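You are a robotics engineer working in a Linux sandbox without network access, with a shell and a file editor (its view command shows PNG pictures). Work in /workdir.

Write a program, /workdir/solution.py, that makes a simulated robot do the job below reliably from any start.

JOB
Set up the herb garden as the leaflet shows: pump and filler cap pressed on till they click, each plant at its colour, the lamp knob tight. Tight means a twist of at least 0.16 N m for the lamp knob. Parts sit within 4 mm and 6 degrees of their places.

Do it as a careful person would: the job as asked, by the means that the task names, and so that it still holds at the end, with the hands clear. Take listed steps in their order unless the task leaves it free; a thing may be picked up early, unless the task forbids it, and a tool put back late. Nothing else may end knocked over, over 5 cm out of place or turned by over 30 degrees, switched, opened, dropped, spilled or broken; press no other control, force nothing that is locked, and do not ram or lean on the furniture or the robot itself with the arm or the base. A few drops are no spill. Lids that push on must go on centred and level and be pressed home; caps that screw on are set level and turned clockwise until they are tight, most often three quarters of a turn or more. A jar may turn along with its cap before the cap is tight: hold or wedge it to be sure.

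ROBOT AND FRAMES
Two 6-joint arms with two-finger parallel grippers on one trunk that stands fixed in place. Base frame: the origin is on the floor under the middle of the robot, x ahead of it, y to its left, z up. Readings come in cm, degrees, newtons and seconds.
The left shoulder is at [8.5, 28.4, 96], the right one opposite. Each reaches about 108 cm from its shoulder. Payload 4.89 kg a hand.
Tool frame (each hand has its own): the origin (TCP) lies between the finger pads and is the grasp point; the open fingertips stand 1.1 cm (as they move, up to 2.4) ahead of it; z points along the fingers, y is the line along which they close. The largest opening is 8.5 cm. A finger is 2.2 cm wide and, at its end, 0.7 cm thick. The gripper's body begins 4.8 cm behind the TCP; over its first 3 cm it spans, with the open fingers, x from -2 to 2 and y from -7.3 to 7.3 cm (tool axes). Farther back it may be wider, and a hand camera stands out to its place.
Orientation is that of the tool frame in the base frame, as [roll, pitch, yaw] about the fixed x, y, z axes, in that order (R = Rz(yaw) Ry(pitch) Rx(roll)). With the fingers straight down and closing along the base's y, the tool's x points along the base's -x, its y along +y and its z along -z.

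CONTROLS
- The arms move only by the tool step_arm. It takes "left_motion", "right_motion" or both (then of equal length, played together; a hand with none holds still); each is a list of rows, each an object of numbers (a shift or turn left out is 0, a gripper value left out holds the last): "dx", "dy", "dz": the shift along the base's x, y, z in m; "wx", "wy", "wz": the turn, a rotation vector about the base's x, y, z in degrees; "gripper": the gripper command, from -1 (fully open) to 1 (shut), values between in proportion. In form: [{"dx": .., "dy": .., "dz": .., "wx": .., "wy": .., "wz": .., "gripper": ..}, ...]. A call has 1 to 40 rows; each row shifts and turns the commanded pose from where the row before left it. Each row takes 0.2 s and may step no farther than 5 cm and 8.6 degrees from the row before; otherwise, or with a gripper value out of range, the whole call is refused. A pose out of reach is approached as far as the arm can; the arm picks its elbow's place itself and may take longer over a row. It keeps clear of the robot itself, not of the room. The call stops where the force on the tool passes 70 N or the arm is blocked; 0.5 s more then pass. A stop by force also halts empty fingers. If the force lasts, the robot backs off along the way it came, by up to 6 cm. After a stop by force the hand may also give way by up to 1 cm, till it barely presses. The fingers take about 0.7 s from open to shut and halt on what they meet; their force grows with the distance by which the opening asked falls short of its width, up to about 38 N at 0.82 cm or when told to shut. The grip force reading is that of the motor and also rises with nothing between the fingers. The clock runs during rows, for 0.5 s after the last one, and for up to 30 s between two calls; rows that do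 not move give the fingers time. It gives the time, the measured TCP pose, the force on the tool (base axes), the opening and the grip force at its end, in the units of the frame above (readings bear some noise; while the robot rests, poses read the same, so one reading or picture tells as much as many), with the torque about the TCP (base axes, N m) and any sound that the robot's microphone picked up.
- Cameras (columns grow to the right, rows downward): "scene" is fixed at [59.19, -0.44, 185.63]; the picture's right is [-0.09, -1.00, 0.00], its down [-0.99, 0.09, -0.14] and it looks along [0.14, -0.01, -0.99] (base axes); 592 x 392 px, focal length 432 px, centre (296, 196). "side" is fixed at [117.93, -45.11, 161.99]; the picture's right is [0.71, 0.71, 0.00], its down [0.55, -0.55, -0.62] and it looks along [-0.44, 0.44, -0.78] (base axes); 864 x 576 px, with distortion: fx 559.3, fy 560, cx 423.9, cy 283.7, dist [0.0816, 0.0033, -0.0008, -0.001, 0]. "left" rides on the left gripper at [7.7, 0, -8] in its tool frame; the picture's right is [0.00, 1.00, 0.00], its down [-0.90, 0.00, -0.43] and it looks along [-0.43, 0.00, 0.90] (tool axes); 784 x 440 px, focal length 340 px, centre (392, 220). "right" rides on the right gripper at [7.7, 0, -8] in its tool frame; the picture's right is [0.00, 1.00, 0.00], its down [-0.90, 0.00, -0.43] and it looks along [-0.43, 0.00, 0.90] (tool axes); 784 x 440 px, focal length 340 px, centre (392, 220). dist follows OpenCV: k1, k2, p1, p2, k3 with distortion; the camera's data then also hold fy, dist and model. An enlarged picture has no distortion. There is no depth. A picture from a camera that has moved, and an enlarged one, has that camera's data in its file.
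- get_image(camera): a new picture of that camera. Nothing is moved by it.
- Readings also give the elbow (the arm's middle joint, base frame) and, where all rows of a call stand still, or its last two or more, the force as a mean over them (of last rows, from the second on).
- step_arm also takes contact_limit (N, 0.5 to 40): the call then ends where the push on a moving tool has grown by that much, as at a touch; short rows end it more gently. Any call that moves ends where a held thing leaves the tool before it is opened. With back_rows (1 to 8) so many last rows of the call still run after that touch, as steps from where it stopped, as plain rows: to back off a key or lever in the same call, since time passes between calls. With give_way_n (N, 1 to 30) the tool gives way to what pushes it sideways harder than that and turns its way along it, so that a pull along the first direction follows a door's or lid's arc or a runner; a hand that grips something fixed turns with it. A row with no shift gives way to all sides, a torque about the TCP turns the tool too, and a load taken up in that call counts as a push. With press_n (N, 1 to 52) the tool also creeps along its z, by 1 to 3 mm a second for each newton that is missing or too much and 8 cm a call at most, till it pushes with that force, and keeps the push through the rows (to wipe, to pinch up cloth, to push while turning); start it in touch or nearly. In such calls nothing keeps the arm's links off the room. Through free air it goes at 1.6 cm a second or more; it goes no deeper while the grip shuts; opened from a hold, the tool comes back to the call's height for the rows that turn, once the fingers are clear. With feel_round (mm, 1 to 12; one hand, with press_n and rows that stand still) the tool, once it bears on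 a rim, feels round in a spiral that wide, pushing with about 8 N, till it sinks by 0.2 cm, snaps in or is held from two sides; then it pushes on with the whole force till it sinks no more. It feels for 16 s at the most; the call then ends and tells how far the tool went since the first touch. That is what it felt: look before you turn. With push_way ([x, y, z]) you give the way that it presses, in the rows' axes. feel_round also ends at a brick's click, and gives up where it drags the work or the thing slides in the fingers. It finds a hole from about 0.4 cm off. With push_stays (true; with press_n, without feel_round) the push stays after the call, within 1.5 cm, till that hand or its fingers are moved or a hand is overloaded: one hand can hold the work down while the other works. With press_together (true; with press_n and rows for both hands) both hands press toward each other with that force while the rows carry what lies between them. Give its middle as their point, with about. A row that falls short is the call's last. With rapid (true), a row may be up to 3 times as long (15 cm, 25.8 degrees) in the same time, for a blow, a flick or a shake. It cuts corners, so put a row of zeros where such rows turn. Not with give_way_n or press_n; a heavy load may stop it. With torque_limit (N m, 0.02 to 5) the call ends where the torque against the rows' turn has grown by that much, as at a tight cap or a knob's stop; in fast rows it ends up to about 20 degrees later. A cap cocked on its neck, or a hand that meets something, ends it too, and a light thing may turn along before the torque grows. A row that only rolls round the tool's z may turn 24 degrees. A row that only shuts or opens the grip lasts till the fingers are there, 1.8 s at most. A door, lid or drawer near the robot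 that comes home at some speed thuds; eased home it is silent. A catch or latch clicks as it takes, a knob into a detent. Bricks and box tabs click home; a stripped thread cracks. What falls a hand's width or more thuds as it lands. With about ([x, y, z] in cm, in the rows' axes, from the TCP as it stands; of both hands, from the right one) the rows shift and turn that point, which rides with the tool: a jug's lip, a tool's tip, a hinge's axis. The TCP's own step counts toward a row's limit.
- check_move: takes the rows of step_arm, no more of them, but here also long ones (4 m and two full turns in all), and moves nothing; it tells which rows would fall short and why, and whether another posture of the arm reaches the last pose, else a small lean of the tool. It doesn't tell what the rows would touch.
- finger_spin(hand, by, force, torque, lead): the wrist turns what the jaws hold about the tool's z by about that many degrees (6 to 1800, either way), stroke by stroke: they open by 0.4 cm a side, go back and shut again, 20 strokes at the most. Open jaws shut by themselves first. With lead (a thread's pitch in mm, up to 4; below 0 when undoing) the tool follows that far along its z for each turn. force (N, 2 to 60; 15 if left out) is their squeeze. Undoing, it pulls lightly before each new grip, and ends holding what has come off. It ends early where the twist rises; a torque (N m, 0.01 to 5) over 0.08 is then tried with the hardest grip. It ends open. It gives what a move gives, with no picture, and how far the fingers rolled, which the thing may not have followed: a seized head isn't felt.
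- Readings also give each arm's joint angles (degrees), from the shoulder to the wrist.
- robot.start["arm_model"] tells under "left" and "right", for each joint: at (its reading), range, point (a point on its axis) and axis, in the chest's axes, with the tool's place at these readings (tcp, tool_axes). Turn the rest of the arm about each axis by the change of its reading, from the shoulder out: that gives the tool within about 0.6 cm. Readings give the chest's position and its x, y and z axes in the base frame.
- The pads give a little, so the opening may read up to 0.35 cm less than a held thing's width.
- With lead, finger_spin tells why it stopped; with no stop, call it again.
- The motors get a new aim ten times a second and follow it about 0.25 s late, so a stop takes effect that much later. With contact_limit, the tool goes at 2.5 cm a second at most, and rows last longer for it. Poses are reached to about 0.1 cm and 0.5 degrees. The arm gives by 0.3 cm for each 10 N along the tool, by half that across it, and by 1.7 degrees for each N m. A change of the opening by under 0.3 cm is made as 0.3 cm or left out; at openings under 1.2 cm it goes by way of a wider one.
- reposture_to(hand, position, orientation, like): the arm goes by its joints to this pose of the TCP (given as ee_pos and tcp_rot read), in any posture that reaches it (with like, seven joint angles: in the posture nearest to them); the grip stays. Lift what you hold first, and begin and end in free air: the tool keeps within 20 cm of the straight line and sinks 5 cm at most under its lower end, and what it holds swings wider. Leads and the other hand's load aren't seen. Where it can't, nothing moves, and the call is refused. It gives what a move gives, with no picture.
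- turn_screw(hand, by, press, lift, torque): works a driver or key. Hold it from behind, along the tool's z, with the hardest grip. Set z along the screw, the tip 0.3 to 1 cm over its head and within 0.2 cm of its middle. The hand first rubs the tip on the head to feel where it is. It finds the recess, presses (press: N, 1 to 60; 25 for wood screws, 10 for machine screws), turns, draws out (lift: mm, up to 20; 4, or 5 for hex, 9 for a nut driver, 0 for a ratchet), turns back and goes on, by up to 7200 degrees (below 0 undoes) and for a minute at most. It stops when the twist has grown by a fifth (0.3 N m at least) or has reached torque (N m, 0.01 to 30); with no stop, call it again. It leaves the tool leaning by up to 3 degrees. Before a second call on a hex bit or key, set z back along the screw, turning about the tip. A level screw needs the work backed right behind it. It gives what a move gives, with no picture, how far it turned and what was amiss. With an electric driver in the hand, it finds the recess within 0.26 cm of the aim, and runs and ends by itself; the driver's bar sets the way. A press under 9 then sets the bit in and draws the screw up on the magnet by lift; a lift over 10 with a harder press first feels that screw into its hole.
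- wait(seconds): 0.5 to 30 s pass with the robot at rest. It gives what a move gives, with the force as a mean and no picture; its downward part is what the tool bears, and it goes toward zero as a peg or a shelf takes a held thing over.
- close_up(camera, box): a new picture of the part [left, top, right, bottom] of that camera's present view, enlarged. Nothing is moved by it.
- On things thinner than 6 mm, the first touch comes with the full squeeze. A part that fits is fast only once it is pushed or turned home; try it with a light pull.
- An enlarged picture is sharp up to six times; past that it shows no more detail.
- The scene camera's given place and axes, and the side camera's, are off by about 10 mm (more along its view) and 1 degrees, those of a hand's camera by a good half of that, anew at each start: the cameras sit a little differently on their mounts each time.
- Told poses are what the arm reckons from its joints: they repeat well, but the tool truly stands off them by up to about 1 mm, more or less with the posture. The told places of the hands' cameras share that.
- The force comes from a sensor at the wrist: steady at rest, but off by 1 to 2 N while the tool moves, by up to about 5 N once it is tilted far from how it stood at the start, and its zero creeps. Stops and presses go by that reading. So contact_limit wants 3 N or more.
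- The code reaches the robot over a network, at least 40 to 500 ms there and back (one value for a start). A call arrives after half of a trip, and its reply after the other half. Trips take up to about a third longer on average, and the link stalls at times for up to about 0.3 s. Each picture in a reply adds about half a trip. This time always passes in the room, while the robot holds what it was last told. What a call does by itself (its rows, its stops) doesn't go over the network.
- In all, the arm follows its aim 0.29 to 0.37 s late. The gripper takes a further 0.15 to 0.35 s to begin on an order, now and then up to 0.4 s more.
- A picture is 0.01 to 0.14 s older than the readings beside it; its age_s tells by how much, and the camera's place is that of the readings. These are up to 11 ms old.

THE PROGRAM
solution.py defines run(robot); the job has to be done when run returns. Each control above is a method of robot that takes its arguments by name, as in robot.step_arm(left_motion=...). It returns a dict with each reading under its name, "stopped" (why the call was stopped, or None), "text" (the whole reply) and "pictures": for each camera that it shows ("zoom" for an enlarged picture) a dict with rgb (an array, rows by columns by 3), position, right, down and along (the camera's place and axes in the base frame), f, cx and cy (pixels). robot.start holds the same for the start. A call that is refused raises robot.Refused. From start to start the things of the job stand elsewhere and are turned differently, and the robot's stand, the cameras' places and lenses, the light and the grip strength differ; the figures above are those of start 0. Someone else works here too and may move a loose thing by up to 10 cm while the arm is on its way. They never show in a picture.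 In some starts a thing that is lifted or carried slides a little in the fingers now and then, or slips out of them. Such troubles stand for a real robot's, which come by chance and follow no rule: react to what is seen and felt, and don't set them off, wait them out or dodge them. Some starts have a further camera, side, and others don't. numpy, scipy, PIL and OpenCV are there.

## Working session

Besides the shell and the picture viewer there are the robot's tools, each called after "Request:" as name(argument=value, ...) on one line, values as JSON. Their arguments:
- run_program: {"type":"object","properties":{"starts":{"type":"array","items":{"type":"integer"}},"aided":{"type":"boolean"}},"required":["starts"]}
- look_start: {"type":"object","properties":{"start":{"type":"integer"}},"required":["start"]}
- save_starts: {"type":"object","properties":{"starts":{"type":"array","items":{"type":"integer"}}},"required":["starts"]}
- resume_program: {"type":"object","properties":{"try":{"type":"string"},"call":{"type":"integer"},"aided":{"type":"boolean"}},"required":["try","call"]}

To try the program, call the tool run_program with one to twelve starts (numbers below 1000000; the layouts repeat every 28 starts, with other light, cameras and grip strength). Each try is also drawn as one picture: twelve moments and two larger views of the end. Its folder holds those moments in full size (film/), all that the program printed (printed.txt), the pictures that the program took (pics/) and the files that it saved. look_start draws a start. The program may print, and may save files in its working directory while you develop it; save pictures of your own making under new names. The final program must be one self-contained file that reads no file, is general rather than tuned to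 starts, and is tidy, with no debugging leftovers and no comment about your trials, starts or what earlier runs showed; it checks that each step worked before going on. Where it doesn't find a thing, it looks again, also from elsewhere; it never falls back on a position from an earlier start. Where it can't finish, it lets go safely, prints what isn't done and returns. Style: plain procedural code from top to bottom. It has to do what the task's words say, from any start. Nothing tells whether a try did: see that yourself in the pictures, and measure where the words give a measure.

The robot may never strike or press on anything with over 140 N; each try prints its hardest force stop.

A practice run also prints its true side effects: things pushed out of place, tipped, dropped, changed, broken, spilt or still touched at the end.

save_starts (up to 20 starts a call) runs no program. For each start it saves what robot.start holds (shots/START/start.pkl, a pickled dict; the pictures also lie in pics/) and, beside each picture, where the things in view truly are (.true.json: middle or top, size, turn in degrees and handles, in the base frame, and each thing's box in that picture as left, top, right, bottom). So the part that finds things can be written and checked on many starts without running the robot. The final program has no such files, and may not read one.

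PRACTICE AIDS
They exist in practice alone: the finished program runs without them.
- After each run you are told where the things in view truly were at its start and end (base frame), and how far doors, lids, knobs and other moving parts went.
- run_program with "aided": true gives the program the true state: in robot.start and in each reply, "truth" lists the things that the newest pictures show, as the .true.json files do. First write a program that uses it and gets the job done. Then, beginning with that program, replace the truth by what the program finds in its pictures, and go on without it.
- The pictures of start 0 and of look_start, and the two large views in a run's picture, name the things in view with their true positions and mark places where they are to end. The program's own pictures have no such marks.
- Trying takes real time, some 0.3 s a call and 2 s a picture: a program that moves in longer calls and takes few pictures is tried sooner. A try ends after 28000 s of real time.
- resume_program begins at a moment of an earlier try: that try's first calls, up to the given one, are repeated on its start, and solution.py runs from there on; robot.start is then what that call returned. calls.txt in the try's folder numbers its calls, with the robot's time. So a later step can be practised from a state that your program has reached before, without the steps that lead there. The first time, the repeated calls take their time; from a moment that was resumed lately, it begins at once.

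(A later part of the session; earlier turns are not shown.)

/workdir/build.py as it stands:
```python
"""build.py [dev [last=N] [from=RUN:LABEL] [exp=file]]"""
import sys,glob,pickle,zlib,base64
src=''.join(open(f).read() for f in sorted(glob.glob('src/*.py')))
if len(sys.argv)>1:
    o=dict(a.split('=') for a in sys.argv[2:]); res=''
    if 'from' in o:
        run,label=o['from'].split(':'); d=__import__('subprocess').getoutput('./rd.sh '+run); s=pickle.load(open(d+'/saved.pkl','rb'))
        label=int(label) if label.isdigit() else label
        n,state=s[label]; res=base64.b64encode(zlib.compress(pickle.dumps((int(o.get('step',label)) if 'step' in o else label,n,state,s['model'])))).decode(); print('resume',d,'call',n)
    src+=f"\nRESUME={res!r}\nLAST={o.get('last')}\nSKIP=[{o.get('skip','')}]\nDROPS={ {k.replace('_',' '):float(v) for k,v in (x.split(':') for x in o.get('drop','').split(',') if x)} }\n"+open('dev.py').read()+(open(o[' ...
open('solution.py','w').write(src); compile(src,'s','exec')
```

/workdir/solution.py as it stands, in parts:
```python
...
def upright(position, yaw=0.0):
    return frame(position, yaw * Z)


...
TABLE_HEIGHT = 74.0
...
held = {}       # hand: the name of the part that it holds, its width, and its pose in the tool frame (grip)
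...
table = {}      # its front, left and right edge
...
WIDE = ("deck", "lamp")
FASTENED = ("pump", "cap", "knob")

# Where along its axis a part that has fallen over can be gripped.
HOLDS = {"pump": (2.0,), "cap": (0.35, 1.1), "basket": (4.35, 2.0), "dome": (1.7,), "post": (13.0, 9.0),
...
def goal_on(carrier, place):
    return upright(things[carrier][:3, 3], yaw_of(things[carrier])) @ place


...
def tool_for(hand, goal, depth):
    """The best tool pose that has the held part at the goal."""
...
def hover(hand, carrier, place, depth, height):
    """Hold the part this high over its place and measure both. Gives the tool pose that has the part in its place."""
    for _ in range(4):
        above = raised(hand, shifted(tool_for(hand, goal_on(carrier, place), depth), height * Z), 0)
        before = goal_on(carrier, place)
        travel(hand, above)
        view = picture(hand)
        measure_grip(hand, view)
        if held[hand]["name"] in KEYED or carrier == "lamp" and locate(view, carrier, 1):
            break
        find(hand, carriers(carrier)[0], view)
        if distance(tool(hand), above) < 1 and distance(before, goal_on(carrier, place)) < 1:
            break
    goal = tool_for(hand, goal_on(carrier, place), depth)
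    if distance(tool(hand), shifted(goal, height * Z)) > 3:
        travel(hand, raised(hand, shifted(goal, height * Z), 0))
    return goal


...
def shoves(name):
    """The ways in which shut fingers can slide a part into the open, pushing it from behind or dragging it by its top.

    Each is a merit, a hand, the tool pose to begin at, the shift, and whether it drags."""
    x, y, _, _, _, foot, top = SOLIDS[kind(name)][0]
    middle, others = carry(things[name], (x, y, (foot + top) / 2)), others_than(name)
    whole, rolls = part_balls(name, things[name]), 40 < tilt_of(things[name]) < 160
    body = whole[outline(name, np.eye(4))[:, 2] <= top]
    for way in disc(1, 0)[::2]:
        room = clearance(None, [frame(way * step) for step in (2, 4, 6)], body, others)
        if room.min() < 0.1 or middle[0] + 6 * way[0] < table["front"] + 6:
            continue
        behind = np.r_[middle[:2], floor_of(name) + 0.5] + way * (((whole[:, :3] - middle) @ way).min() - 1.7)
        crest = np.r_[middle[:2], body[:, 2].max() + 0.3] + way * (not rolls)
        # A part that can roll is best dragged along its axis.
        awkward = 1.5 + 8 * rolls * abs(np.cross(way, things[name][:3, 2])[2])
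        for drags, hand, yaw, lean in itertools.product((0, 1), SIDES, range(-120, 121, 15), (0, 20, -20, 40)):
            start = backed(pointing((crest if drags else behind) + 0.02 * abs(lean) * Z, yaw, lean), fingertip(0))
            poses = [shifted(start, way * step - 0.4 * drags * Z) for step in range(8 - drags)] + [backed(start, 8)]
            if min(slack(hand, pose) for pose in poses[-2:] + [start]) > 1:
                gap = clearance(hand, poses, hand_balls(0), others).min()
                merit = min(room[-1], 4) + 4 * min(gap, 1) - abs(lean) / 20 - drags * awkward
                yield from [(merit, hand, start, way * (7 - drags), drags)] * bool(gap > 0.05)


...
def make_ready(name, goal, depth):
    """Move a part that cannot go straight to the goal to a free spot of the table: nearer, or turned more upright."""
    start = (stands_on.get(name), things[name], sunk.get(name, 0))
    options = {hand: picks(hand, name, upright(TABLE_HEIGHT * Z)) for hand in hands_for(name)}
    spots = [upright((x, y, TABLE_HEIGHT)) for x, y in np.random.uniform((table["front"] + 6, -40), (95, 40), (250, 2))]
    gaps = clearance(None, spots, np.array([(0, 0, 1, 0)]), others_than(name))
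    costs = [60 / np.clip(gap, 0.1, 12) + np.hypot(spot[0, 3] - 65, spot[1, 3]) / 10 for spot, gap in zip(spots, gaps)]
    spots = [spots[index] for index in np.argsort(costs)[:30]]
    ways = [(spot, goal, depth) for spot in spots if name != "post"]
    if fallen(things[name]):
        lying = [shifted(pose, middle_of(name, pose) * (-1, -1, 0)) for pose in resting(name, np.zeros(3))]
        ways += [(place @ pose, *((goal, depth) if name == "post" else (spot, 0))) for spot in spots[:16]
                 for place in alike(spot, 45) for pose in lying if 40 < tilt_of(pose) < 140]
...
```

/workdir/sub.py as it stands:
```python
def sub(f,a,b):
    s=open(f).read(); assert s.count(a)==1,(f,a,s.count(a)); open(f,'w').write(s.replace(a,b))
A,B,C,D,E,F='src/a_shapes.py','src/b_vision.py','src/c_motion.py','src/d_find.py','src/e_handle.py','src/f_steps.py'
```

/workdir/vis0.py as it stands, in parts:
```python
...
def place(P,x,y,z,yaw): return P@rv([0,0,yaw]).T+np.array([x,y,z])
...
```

View /workdir/v/a.png

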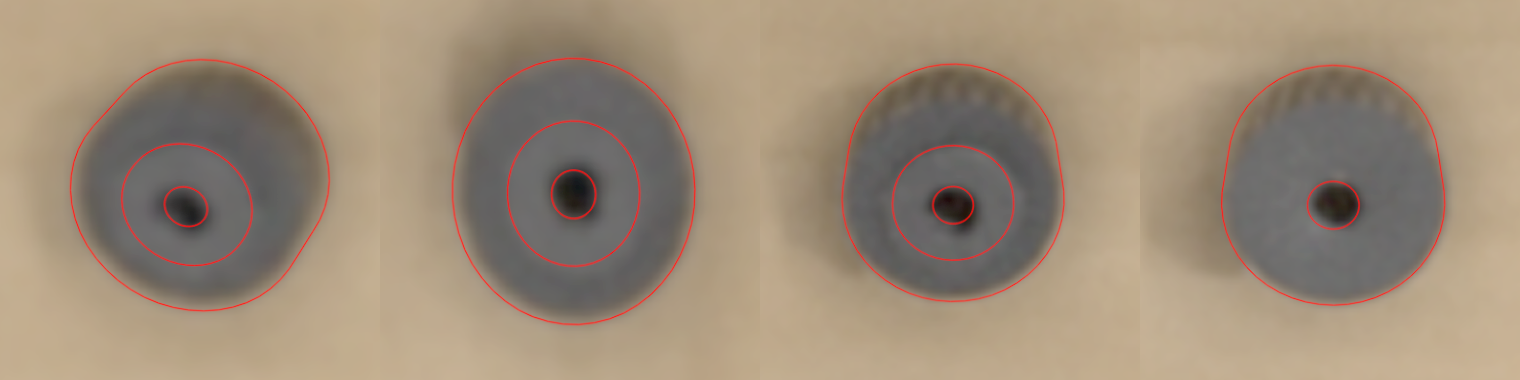

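```bash
cd /workdir && python3 - <<'EOF'
from sub import *
sub(E,'''        if room.min() < 0.1 or middle[0] + 6 * way[0] < table["front"] + 6:
''','''        if room.min() < 0.1 or not table["front"] + 6 < middle[0] + 6 * way[0] < max(FARTHEST, middle[0] - 2):
''')
sub(E,'''(table["front"] + 6, -40), (95, 40), (250, 2))]''','''(table["front"] + 6, -40), (FARTHEST, 40), (250, 2))]''')
sub(E,'''FASTENED = ("pump", "cap", "knob")
''','''FASTENED = ("pump", "cap", "knob")
FARTHEST = 95.0  # how far ahead a part may be put aside
''')
sub(E,'''    spots = [upright((x, y, TABLE_HEIGHT)) for x, y in np.random.uniform((table["front"] + 6, -40), (FARTHEST, 40), (250, 2))]
''','''    points = np.random.uniform((table["front"] + 6, -40), (FARTHEST, 40), (250, 2))
    spots = [upright((x, y, TABLE_HEIGHT)) for x, y in points]
''')
sub(E,'''Gives the tool pose that has the part in its place."""
    for _ in range(4):''','''Gives the tool pose that has the part in its place."""
    if held[hand]["origin"][0] == carrier == "lamp":
        # A knob that was taken on its stud may hang on the thread, and would pull the post out if it were lifted.
        return tool_for(hand, goal_on(carrier, place), depth)
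    for _ in range(4):''')
EOF
python3 lint.py; python3 build.py; awk 'length>120' solution.py; wc -l solution.py; diff final_v6.py solution.py
```

```text
unused top ['run']
disc unused set() undefined {'y', 'x'} shadows set()
slab unused set() undefined {'corner', 'y', 'x'} shadows set()
1647 solution.py
121c121
<     "soil": ((0.07, 0.24), (-0.09, 0.03), (5, 115)),
---
>     "soil": ((0.07, 0.195), (-0.09, 0.004), (5, 95)),
127c127
< # area or its edge. After a slash comes what counts once the part has fallen over.
---
> # area or its edge. After a slash comes what counts once the part has fallen over; a dash leaves the piece out.
149,150c149,151
<     "pump": [(np.r_[disc(1.8, 0.05, 3.15), disc(1.6, 3.35)], "black", "area edge"),
<              (disc(0.4, 3.35, 4.33), "blue", "area edge")],
---
>     "pump": [(np.r_[disc(1.8, 0.05, 3.15), disc(1.6, 3.35)], "black", "area edge")]
>     + [(carry(frame(turn=yaw * Z), slab(0, 0.95, 1.4, 2.0, x=-1.75)), "blue", "-/area") for yaw in range(-60, 61, 30)]
>     + [(disc(0.4, 3.35, 4.33), "blue", "area edge")],
161c162
<     "post": [(slab(1.42, 2.0, 0, SHOULDER), "metal", "area edge"), (slab(1.42, 2.0, SHOULDER), "white", "edge"),
---
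>     "post": [(slab(1.42, 2.0, 0, SHOULDER), "metal", "edge/area edge"), (slab(1.42, 2.0, SHOULDER), "white", "edge"),
163c164,165
<              (disc(0.3, TENON_TOP + 0.15, STUD_TOP), "metal", "edge")],
---
>              (disc(0.3, TENON_TOP + 0.15, STUD_TOP), "metal", "edge"),
>              (np.r_[slab(1.42, 2.0, SHOULDER), slab(1.0, 1.4, TENON_TOP)], "metal", "area/-")],
180,182c182,188
< RESTS = {"pump": [(90, 0, 1.8)], "cap": [(180, 0, 1.47), (90, 0, 1.83)], "basket": [(79.4, 0, 1.03), (180, 0, 4.8)],
<          "seed plug": [(88, 0, 0.9)], "rosemary": [(88, 0, 0.9)], "basil": [(85, 45, 0.8), (85, 135, 0.8)],
<          "dome": [(180, 0, 3.7), (90, 0, 2.17)], "post": [(90, 0, 0.71), (90, 90, 1.0)], "knob": [(90, 0, 1.38)]}
---
> RESTS = {"pump": [(90, 0, 1.8), (141, 0, 3.6)], "cap": [(180, 0, 1.47), (90, 0, 1.83)],
>          "basket": [(79.4, 0, 1.03), (180, 0, 4.8)], "seed plug": [(88, 0, 0.9)], "rosemary": [(88, 0, 0.9)],
>          "basil": [(85, 45, 0.8), (85, 135, 0.8)], "dome": [(180, 0, 3.7), (90, 0, 2.17)],
>          "post": [(90, 0, 0.71), (90, 90, 1.0)], "knob": [(90, 0, 1.38)]}
> 
> # The tilts at which a long part is looked for that has come to lean on something.
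> PROPPED = {"seed plug": (55,), "rosemary": (25, 55), "basil": (25, 55), "post": (50, 62)}
309,313c315,318
<     for points, colour, use in look[::-1] if tilt_of(pose) > 135 else look:
<         heights = carry(pose, points)[:, 2]
<         if heights.max() > floor + 0.2:
<             points = points + np.outer(np.maximum(floor - heights, 0), pose[2, :3])
<             yield points, colour, use.split("/")[-fallen(pose)]
---
>     for points, colour, use in look[::-1] if tilt_of(pose) > 160 else look:
>         heights, use = carry(pose, points)[:, 2], use.split("/")[-fallen(pose)]
>         if heights.max() > floor + 0.2 and use != "-":
>             yield points + np.outer(np.maximum(floor - heights, 0), pose[2, :3]), colour, use
726c731
<     limit = min(limit, 180 if 40 < tilt_of(pose) < 140 else PERIODS.get(kind(name), 0) / 2)
---
>     limit = min(limit, 180 if 20 < tilt_of(pose) < 160 else PERIODS.get(kind(name), 0) / 2)
747c752,758
<     return without(view, [other for other in others if everything or other in riders(name) or away(other) < away(name)])
---
>     view = without(view, [other for other in others if everything or other in riders(name) or away(other) < away(name)])
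>     if stands_on.get(name) == "tank" and floor_of(name) < TABLE_HEIGHT + 2:
>         # The walls on the camera's side hide what lies on the tank's bottom.
>         for x, y, hx, hy, _, foot, top in SOLIDS["tank"][:4]:
>             if carry(inverse(things["tank"]), eye(view)) @ (x, y, 0) > x * x + y * y:
>                 fill(view["free"], project(view, carry(things["tank"], slab(2 * hx, 2 * hy, foot, top, x=x, y=y))), 0)
>     return view
835,839c846,850
< def support_at(point):
<     """The highest thing on whose top a part may lie at this point, or None for the table."""
<     for name in sorted(set(TOPS) & set(things), key=lambda name: -things[name][2, 3] - TOPS[name]):
<         local, body = carry(inverse(things[name]), point)[:2], outline(name, np.eye(4))[:, :2]
<         if np.all(local > body.min(axis=0)) and np.all(local < body.max(axis=0)):
---
> def support_at(point, part):
>     """The highest thing on whose top the part may lie at this point, or None for the table."""
>     for name in sorted(set(TOPS) & set(things) - {part}, key=lambda name: -things[name][2, 3] - TOPS[name]):
>         offsets = [(points - carry(inverse(things[name]), point))[:, :2] for points, _, _ in LOOKS[name]]
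>         if any(offset.min(axis=0).max() < 0 < offset.max(axis=0).min() for offset in offsets):
851c862,863
<         if -1 < outline(name, pose)[:, 2].min() - floor + buried < 1.5 + buried:
---
>         taken = any(kind(other) == kind(name) and distance(things[other], pose) < 1.5 for other in others_than(name))
>         if -1 < outline(name, pose)[:, 2].min() - floor + buried < 1.5 + buried and not taken:
861c873
<     for support in {support_at(point) for radius in (0, 5, 10, 15) for point in spot + disc(radius, 0)} - {name}:
---
>     for support in {support_at(point, name) for radius in (0, 5, 10, 15) for point in spot + disc(radius, 0)}:
863c875,877
<         options += [(support, pose, level - pose[2, 3], False) for pose in resting(name, np.r_[spot[:2], level])]
---
>         poses = resting(name, np.r_[spot[:2], level])
>         poses += [frame((*spot[:2], level + 0.5), tilt * Y) for tilt in PROPPED.get(kind(name), ()) if not support]
>         options += [(support, pose, level - pose[2, 3], False) for pose in poses]
869c883
<         under = [support_at(middle_of(name, pose)) for _, pose in found]
---
>         under = [support_at(middle_of(name, pose), name) for _, pose in found]
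877,882c891,903
<     views = []
<     for yaw in (-95, 0, 95):
<         look_at(hand, spot + 3 * Z, 30, yaw)
<         views.append(look_around(hand))
<     merit, *place = max(guesses(views, name, spot, homes), key=lambda entry: entry[0], default=(0, *homes[0]))
<     put_on(name, *place)
---
>     height = 8 if name == "post" else 3
>     for yaws in ((-95, 0, 95), (50, -50, 10)):
>         views = []
>         for yaw in yaws:
>             look_at(hand, spot + height * Z, 27 + height, yaw)
>             views.append(look_around(hand))
>         merit, *place = max(guesses(views, name, spot, homes), key=lambda entry: entry[0], default=(0, *homes[0]))
>         put_on(name, *place)
>         if not 0.7 < merit <= 0.95:
>             break
>         # A doubtful find gets a second look, from other sides and centred on it.
>         spot = np.r_[middle_of(name, things[name])[:2], TABLE_HEIGHT]
>         put_on(name, None, upright(spot), 0)
999a1021
> FARTHEST = 95.0  # how far ahead a part may be put aside
1002,1003c1024,1025
< HOLDS = {"pump": (2.0,), "cap": (0.35, 1.1), "basket": (4.35, 2.0), "basil": (4.5,), "rosemary": (4.5,),
<          "seed plug": (4.5,), "dome": (1.7,), "post": (13.0,), "knob": (0.35, 1.05)}
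---
> HOLDS = {"pump": (2.0,), "cap": (0.35, 1.1), "basket": (4.35, 2.0), "dome": (1.7,), "post": (13.0, 9.0),
>          "knob": (0.35, 1.05), **dict.fromkeys(("basil", "rosemary", "seed plug"), (4.5, 3.0, 1.5))}
1033a1056,1066
> def rough_grips(name):
>     """Grips from above, lengthwise or askew, on a short part that has fallen over. They only serve to move it."""
>     body, middle = outline(name, things[name]), middle_of(name, things[name])
>     for yaw in range(-135, 136, 15):
>         across = upright((0, 0, 0), yaw)[:3, 1]
>         low, high = np.percentile((body - middle) @ across, (0, 100))
>         if abs(things[name][:3, 2] @ across) > 0.35 and high - low < 6:
>             pose = backed(pointing(middle + across * (low + high) / 2, yaw, 0), fingertip(high - low) - 0.5)
>             yield 10 + high - low, inverse(things[name]) @ pose, high - low
> 
> 
1044c1077
<                 for rank, up in enumerate(HOLDS.get(kind(name), ())) for bearing in bearings]
---
>                 for rank, up in enumerate(HOLDS.get(kind(name), ())) for bearing in bearings] + list(rough_grips(name))
1053a1087,1091
> def opening_for(name, width):
>     """How wide the fingers open to take the part. They need not pass the leaves of a plant that lies on its side."""
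>     return width + min(GRIPS[kind(name)][4], 1.4 if fallen(things[name]) else np.inf)
> 
> 
1059c1097
<         poses, balls = [pose @ grip for pose in starts], hand_balls(width + GRIPS[kind(name)][4])
---
>         poses, balls = [pose @ grip for pose in starts], hand_balls(opening_for(name, width))
1067c1105
<     """The best of the picks, if any, with which the hand can bring the part to the goal: tool pose, width, opening."""
---
>     """The best of the picks, if any, with which the hand can bring the part to the goal: its tool pose and width."""
1072,1073c1110,1111
<             opening, places = width + GRIPS[kind(name)][4], [place @ grip for place in fitting(name, goal)]
<             balls, floor = hand_balls(opening), goal[2, 3] + depth
---
>             places = [place @ grip for place in fitting(name, goal)]
>             balls, floor = hand_balls(width + GRIPS[kind(name)][4]), goal[2, 3] + depth
1076c1114
<                 best, least = (pose, width, opening), cost
---
>                 best, least = (pose, width), cost
1106,1107c1144,1145
<         pose, width, opening = choice
<         above = raised(hand, backed(pose, 8), 0)
---
>         pose, width = choice
>         above, opening = raised(hand, backed(pose, 8), 0), opening_for(name, width)
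1122c1160
<     if name not in WIDE:
---
>     if name not in WIDE and abs(grip[1, 2]) < 0.35:
1176a1215,1217
>     if held[hand]["origin"][0] == carrier == "lamp":
>         # A knob that was taken on its stud may hang on the thread, and would pull the post out if it were lifted.
>         return tool_for(hand, goal_on(carrier, place), depth)
1230,1231c1271,1272
<     name = held.pop(hand)["name"]
<     set_opening(hand, min(now[hand + "_width"], max(GRIPS[kind(name)][1].values())) + GRIPS[kind(name)][4])
---
>     part = held.pop(hand)
>     set_opening(hand, min(now[hand + "_width"], part["width"]) + GRIPS[kind(part["name"])][4])
1247,1250c1288,1295
< def push_clear(name):
<     """Push a part that lies too near other things for a grip along the table into the open, with shut fingers."""
<     middle, others, options = middle_of(name, things[name]) * (1, 1, 0), others_than(name), []
<     body = outline(name, things[name]) - middle
---
> def shoves(name):
>     """The ways in which shut fingers can slide a part into the open, pushing it from behind or dragging it by its top.
> 
>     Each is a merit, a hand, the tool pose to begin at, the shift, and whether it drags."""
>     x, y, _, _, _, foot, top = SOLIDS[kind(name)][0]
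>     middle, others = carry(things[name], (x, y, (foot + top) / 2)), others_than(name)
>     whole, rolls = part_balls(name, things[name]), 40 < tilt_of(things[name]) < 160
>     body = whole[outline(name, np.eye(4))[:, 2] <= top]
1252,1259c1297,1316
<         line = [middle + (TABLE_HEIGHT + 0.5) * Z + way * step for step in np.arange((body @ way).min() - 2, 8)]
<         room = clearance(None, [frame(point + way * 3) for point in line], np.array([(0, 0, 0.5, 0)]), others)
<         for hand, yaw, lean in itertools.product(hands_for(name), range(-120, 121, 15), (0, 20, 40)):
<             poses = [backed(pointing(point + 0.02 * lean * Z, yaw, lean), fingertip(0)) for point in line]
<             if room.min() > 0.8 and line[-1][0] > table["front"] + 8 and min(slack(hand, pose) for pose in poses) > 1:
<                 gap = clearance(hand, poses + [backed(poses[0], 8)], hand_balls(0), others).min()
<                 options += [(min(room[-1], 9) + 4 * min(gap, 1) - lean / 20, hand, poses)] * bool(gap > 0.2)
<     if name in stands_on or not options:
---
>         room = clearance(None, [frame(way * step) for step in (2, 4, 6)], body, others)
>         if room.min() < 0.1 or not table["front"] + 6 < middle[0] + 6 * way[0] < max(FARTHEST, middle[0] - 2):
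>             continue
>         behind = np.r_[middle[:2], floor_of(name) + 0.5] + way * (((whole[:, :3] - middle) @ way).min() - 1.7)
>         crest = np.r_[middle[:2], body[:, 2].max() + 0.3] + way * (not rolls)
>         # A part that can roll is best dragged along its axis.
>         awkward = 1.5 + 8 * rolls * abs(np.cross(way, things[name][:3, 2])[2])
>         for drags, hand, yaw, lean in itertools.product((0, 1), SIDES, range(-120, 121, 15), (0, 20, -20, 40)):
>             start = backed(pointing((crest if drags else behind) + 0.02 * abs(lean) * Z, yaw, lean), fingertip(0))
>             poses = [shifted(start, way * step - 0.4 * drags * Z) for step in range(8 - drags)] + [backed(start, 8)]
>             if min(slack(hand, pose) for pose in poses[-2:] + [start]) > 1:
>                 gap = clearance(hand, poses, hand_balls(0), others).min()
>                 merit = min(room[-1], 4) + 4 * min(gap, 1) - abs(lean) / 20 - drags * awkward
>                 yield from [(merit, hand, start, way * (7 - drags), drags)] * bool(gap > 0.05)
> 
> 
> def push_clear(name):
>     """Slide a part into the open that lies too near other things for a grip."""
>     options = sorted(shoves(name), key=lambda option: -option[0])
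>     if not options:
1261c1318
<     _, hand, poses = max(options, key=lambda option: option[0])
---
>     _, hand, start, shift, drags = options[0]
1263,1264c1320,1323
<     travel(hand, backed(poses[0], 8))
<     move(hand, [poses[0], poses[-1]], stride=0.5, contact_limit=5)
---
>     travel(hand, backed(start, 8))
>     move(hand, [start], stride=0.4, contact_limit=4)
>     force = {"press_n": 4, "push_way": [0, 0, -1]} if drags else {"contact_limit": 8}
>     move(hand, [tool(hand)] * 6 + [shifted(tool(hand), shift)], stride=0.4, **force)
1266,1267c1325,1326
<     things[name] = shifted(things[name], (poses[-1] - poses[3])[:3, 3])
<     raise Lost("it was pushed into the open")
---
>     things[name] = shifted(things[name], 0.7 * shift)
>     raise Lost("it was slid into the open")
1274c1333,1334
<     spots = [upright((x, y, TABLE_HEIGHT)) for x, y in np.random.uniform((table["front"] + 6, -40), (95, 40), (250, 2))]
---
>     points = np.random.uniform((table["front"] + 6, -40), (FARTHEST, 40), (250, 2))
>     spots = [upright((x, y, TABLE_HEIGHT)) for x, y in points]
1280,1282c1340,1347
<         ways += [(turned(pose, yaw * Z, middle_of(name, pose)), *((goal, depth) if name == "post" else (spot, 0)))
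<                  for spot in spots[:12] for pose in resting(name, spot[:3, 3]) if 40 < tilt_of(pose) < 140
<                  for yaw in range(0, 360, 45)]
---
>         lying = [shifted(pose, middle_of(name, pose) * (-1, -1, 0)) for pose in resting(name, np.zeros(3))]
>         ways += [(place @ pose, *((goal, depth) if name == "post" else (spot, 0))) for spot in spots[:16]
>                  for place in alike(spot, 45) for pose in lying if 40 < tilt_of(pose) < 140]
>         # As a last resort, a part that lies hemmed in is laid in the open as it is.
>         lowest = outline(name, things[name])[:, 2].min()
>         as_it_is = shifted(things[name], -np.r_[middle_of(name, things[name])[:2], lowest])
>         hemmed_in = not any(pick[0] < 10 for hand in options for pick in options[hand])
>         ways += [(spot @ as_it_is, None, 0) for spot in spots if hemmed_in]
1284c1349,1351
<         low = TABLE_HEIGHT - pose[2, 3]
---
>         low, body = TABLE_HEIGHT - pose[2, 3], part_balls(name, pose)
>         if body[:, 0].min() < table["front"] + 2 or clearance(None, [np.eye(4)], body, others_than(name))[0] < 1:
>             continue
1287c1354
<         leads_on = hand and choose_hand(name, onward, onward_depth)
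---
>         leads_on = hand and (onward is None or choose_hand(name, onward, onward_depth))
1347c1414
<     """Whether the part is seen where it has been put. A clear dome shows faintly, and may need more than one look."""
---
>     """Whether the part is seen where it has been put. It may take more than one look, above all for a clear dome."""
1352,1355c1419,1423
<         if kind(name) != "dome":
<             return locate(view, name, 1.5) and distance(goal, things[name]) < 0.9
<         if fit([view_of(view, name)], LOOKS["dome"], goal, [X, Y], floor=floor_of(name), leeway=0.3)[1] > 0.35:
<             return True
---
>         if kind(name) == "dome":
>             if fit([view_of(view, name)], LOOKS["dome"], goal, [X, Y], floor=floor_of(name), leeway=0.3)[1] > 0.35:
>                 return True
>         elif locate(view, name, 1.5):
>             return distance(goal, things[name]) < 0.9
```

```bash
cd /workdir && wc -l solution.py && python3 lint.py; cp solution.py final_v7.py; ls
```

```text
1647 solution.py
unused top ['run']
disc unused set() undefined {'x', 'y'} shadows set()
slab unused set() undefined {'x', 'corner', 'y'} shadows set()
blocks.pkl
build.py
cal4.pkl
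cs.py
dev.py
devlib.py
e1.py
e10.py
e11.py
e12.py
e13.py
e14.py
e2.py
e3.py
e4.py
e5.py
e6.py
e7.py
e8.py
e9.py
e_keep.py
ends.py
ev.pkl
ev.py
exp_askew.py
exp_d1.py
exp_d2.py
exp_d3.py
exp_d4.py
exp_drops.py
exp_short.py
fake.py
final_v1.py
final_v2.py
final_v3.py
final_v4.py
final_v5.py
final_v6.py
final_v7.py
gs.py
layouts.pkl
lg.sh
lint.py
m0.pkl
m1.py
m2.py
m3.py
m4.py
m5.py
m6.py
mont.py
o0
o0.txt
o1
o1.txt
o2.txt
o3.txt
p.py
p1.txt
p2.txt
pics
plan0.py
plan1.py
pump100.pkl
qs.py
rd.sh
runs
shots
show.py
sm.sh
soil.pkl
sol_dev23.py
solution.py
src
src_bak5
src_bak6
src_bak7a
src_bak7b
start0
sub.py
t1.py
t10.py
t11.py
t12.py
t13.py
t14.py
t15.py
t16.py
t17.py
t18.py
t19.py
t2.py
t20.py
t21.py
t22.py
t23.py
t24.py
t25.py
t26.py
t27.py
t28.py
t29.py
t3.py
t30.py
t31.py
t32.py
t33.py
t34.py
t35.py
t36.py
t37.py
t38.py
t39.py
t4.py
t40.py
t41.py
t42.py
t43.py
t44.py
t45.py
t46.py
t47.py
t48.py
t49.py
t5.py
t50.py
t6.py
t7.py
t8.py
t9.py
v
vis0.py
x1.py
x_post.py
```

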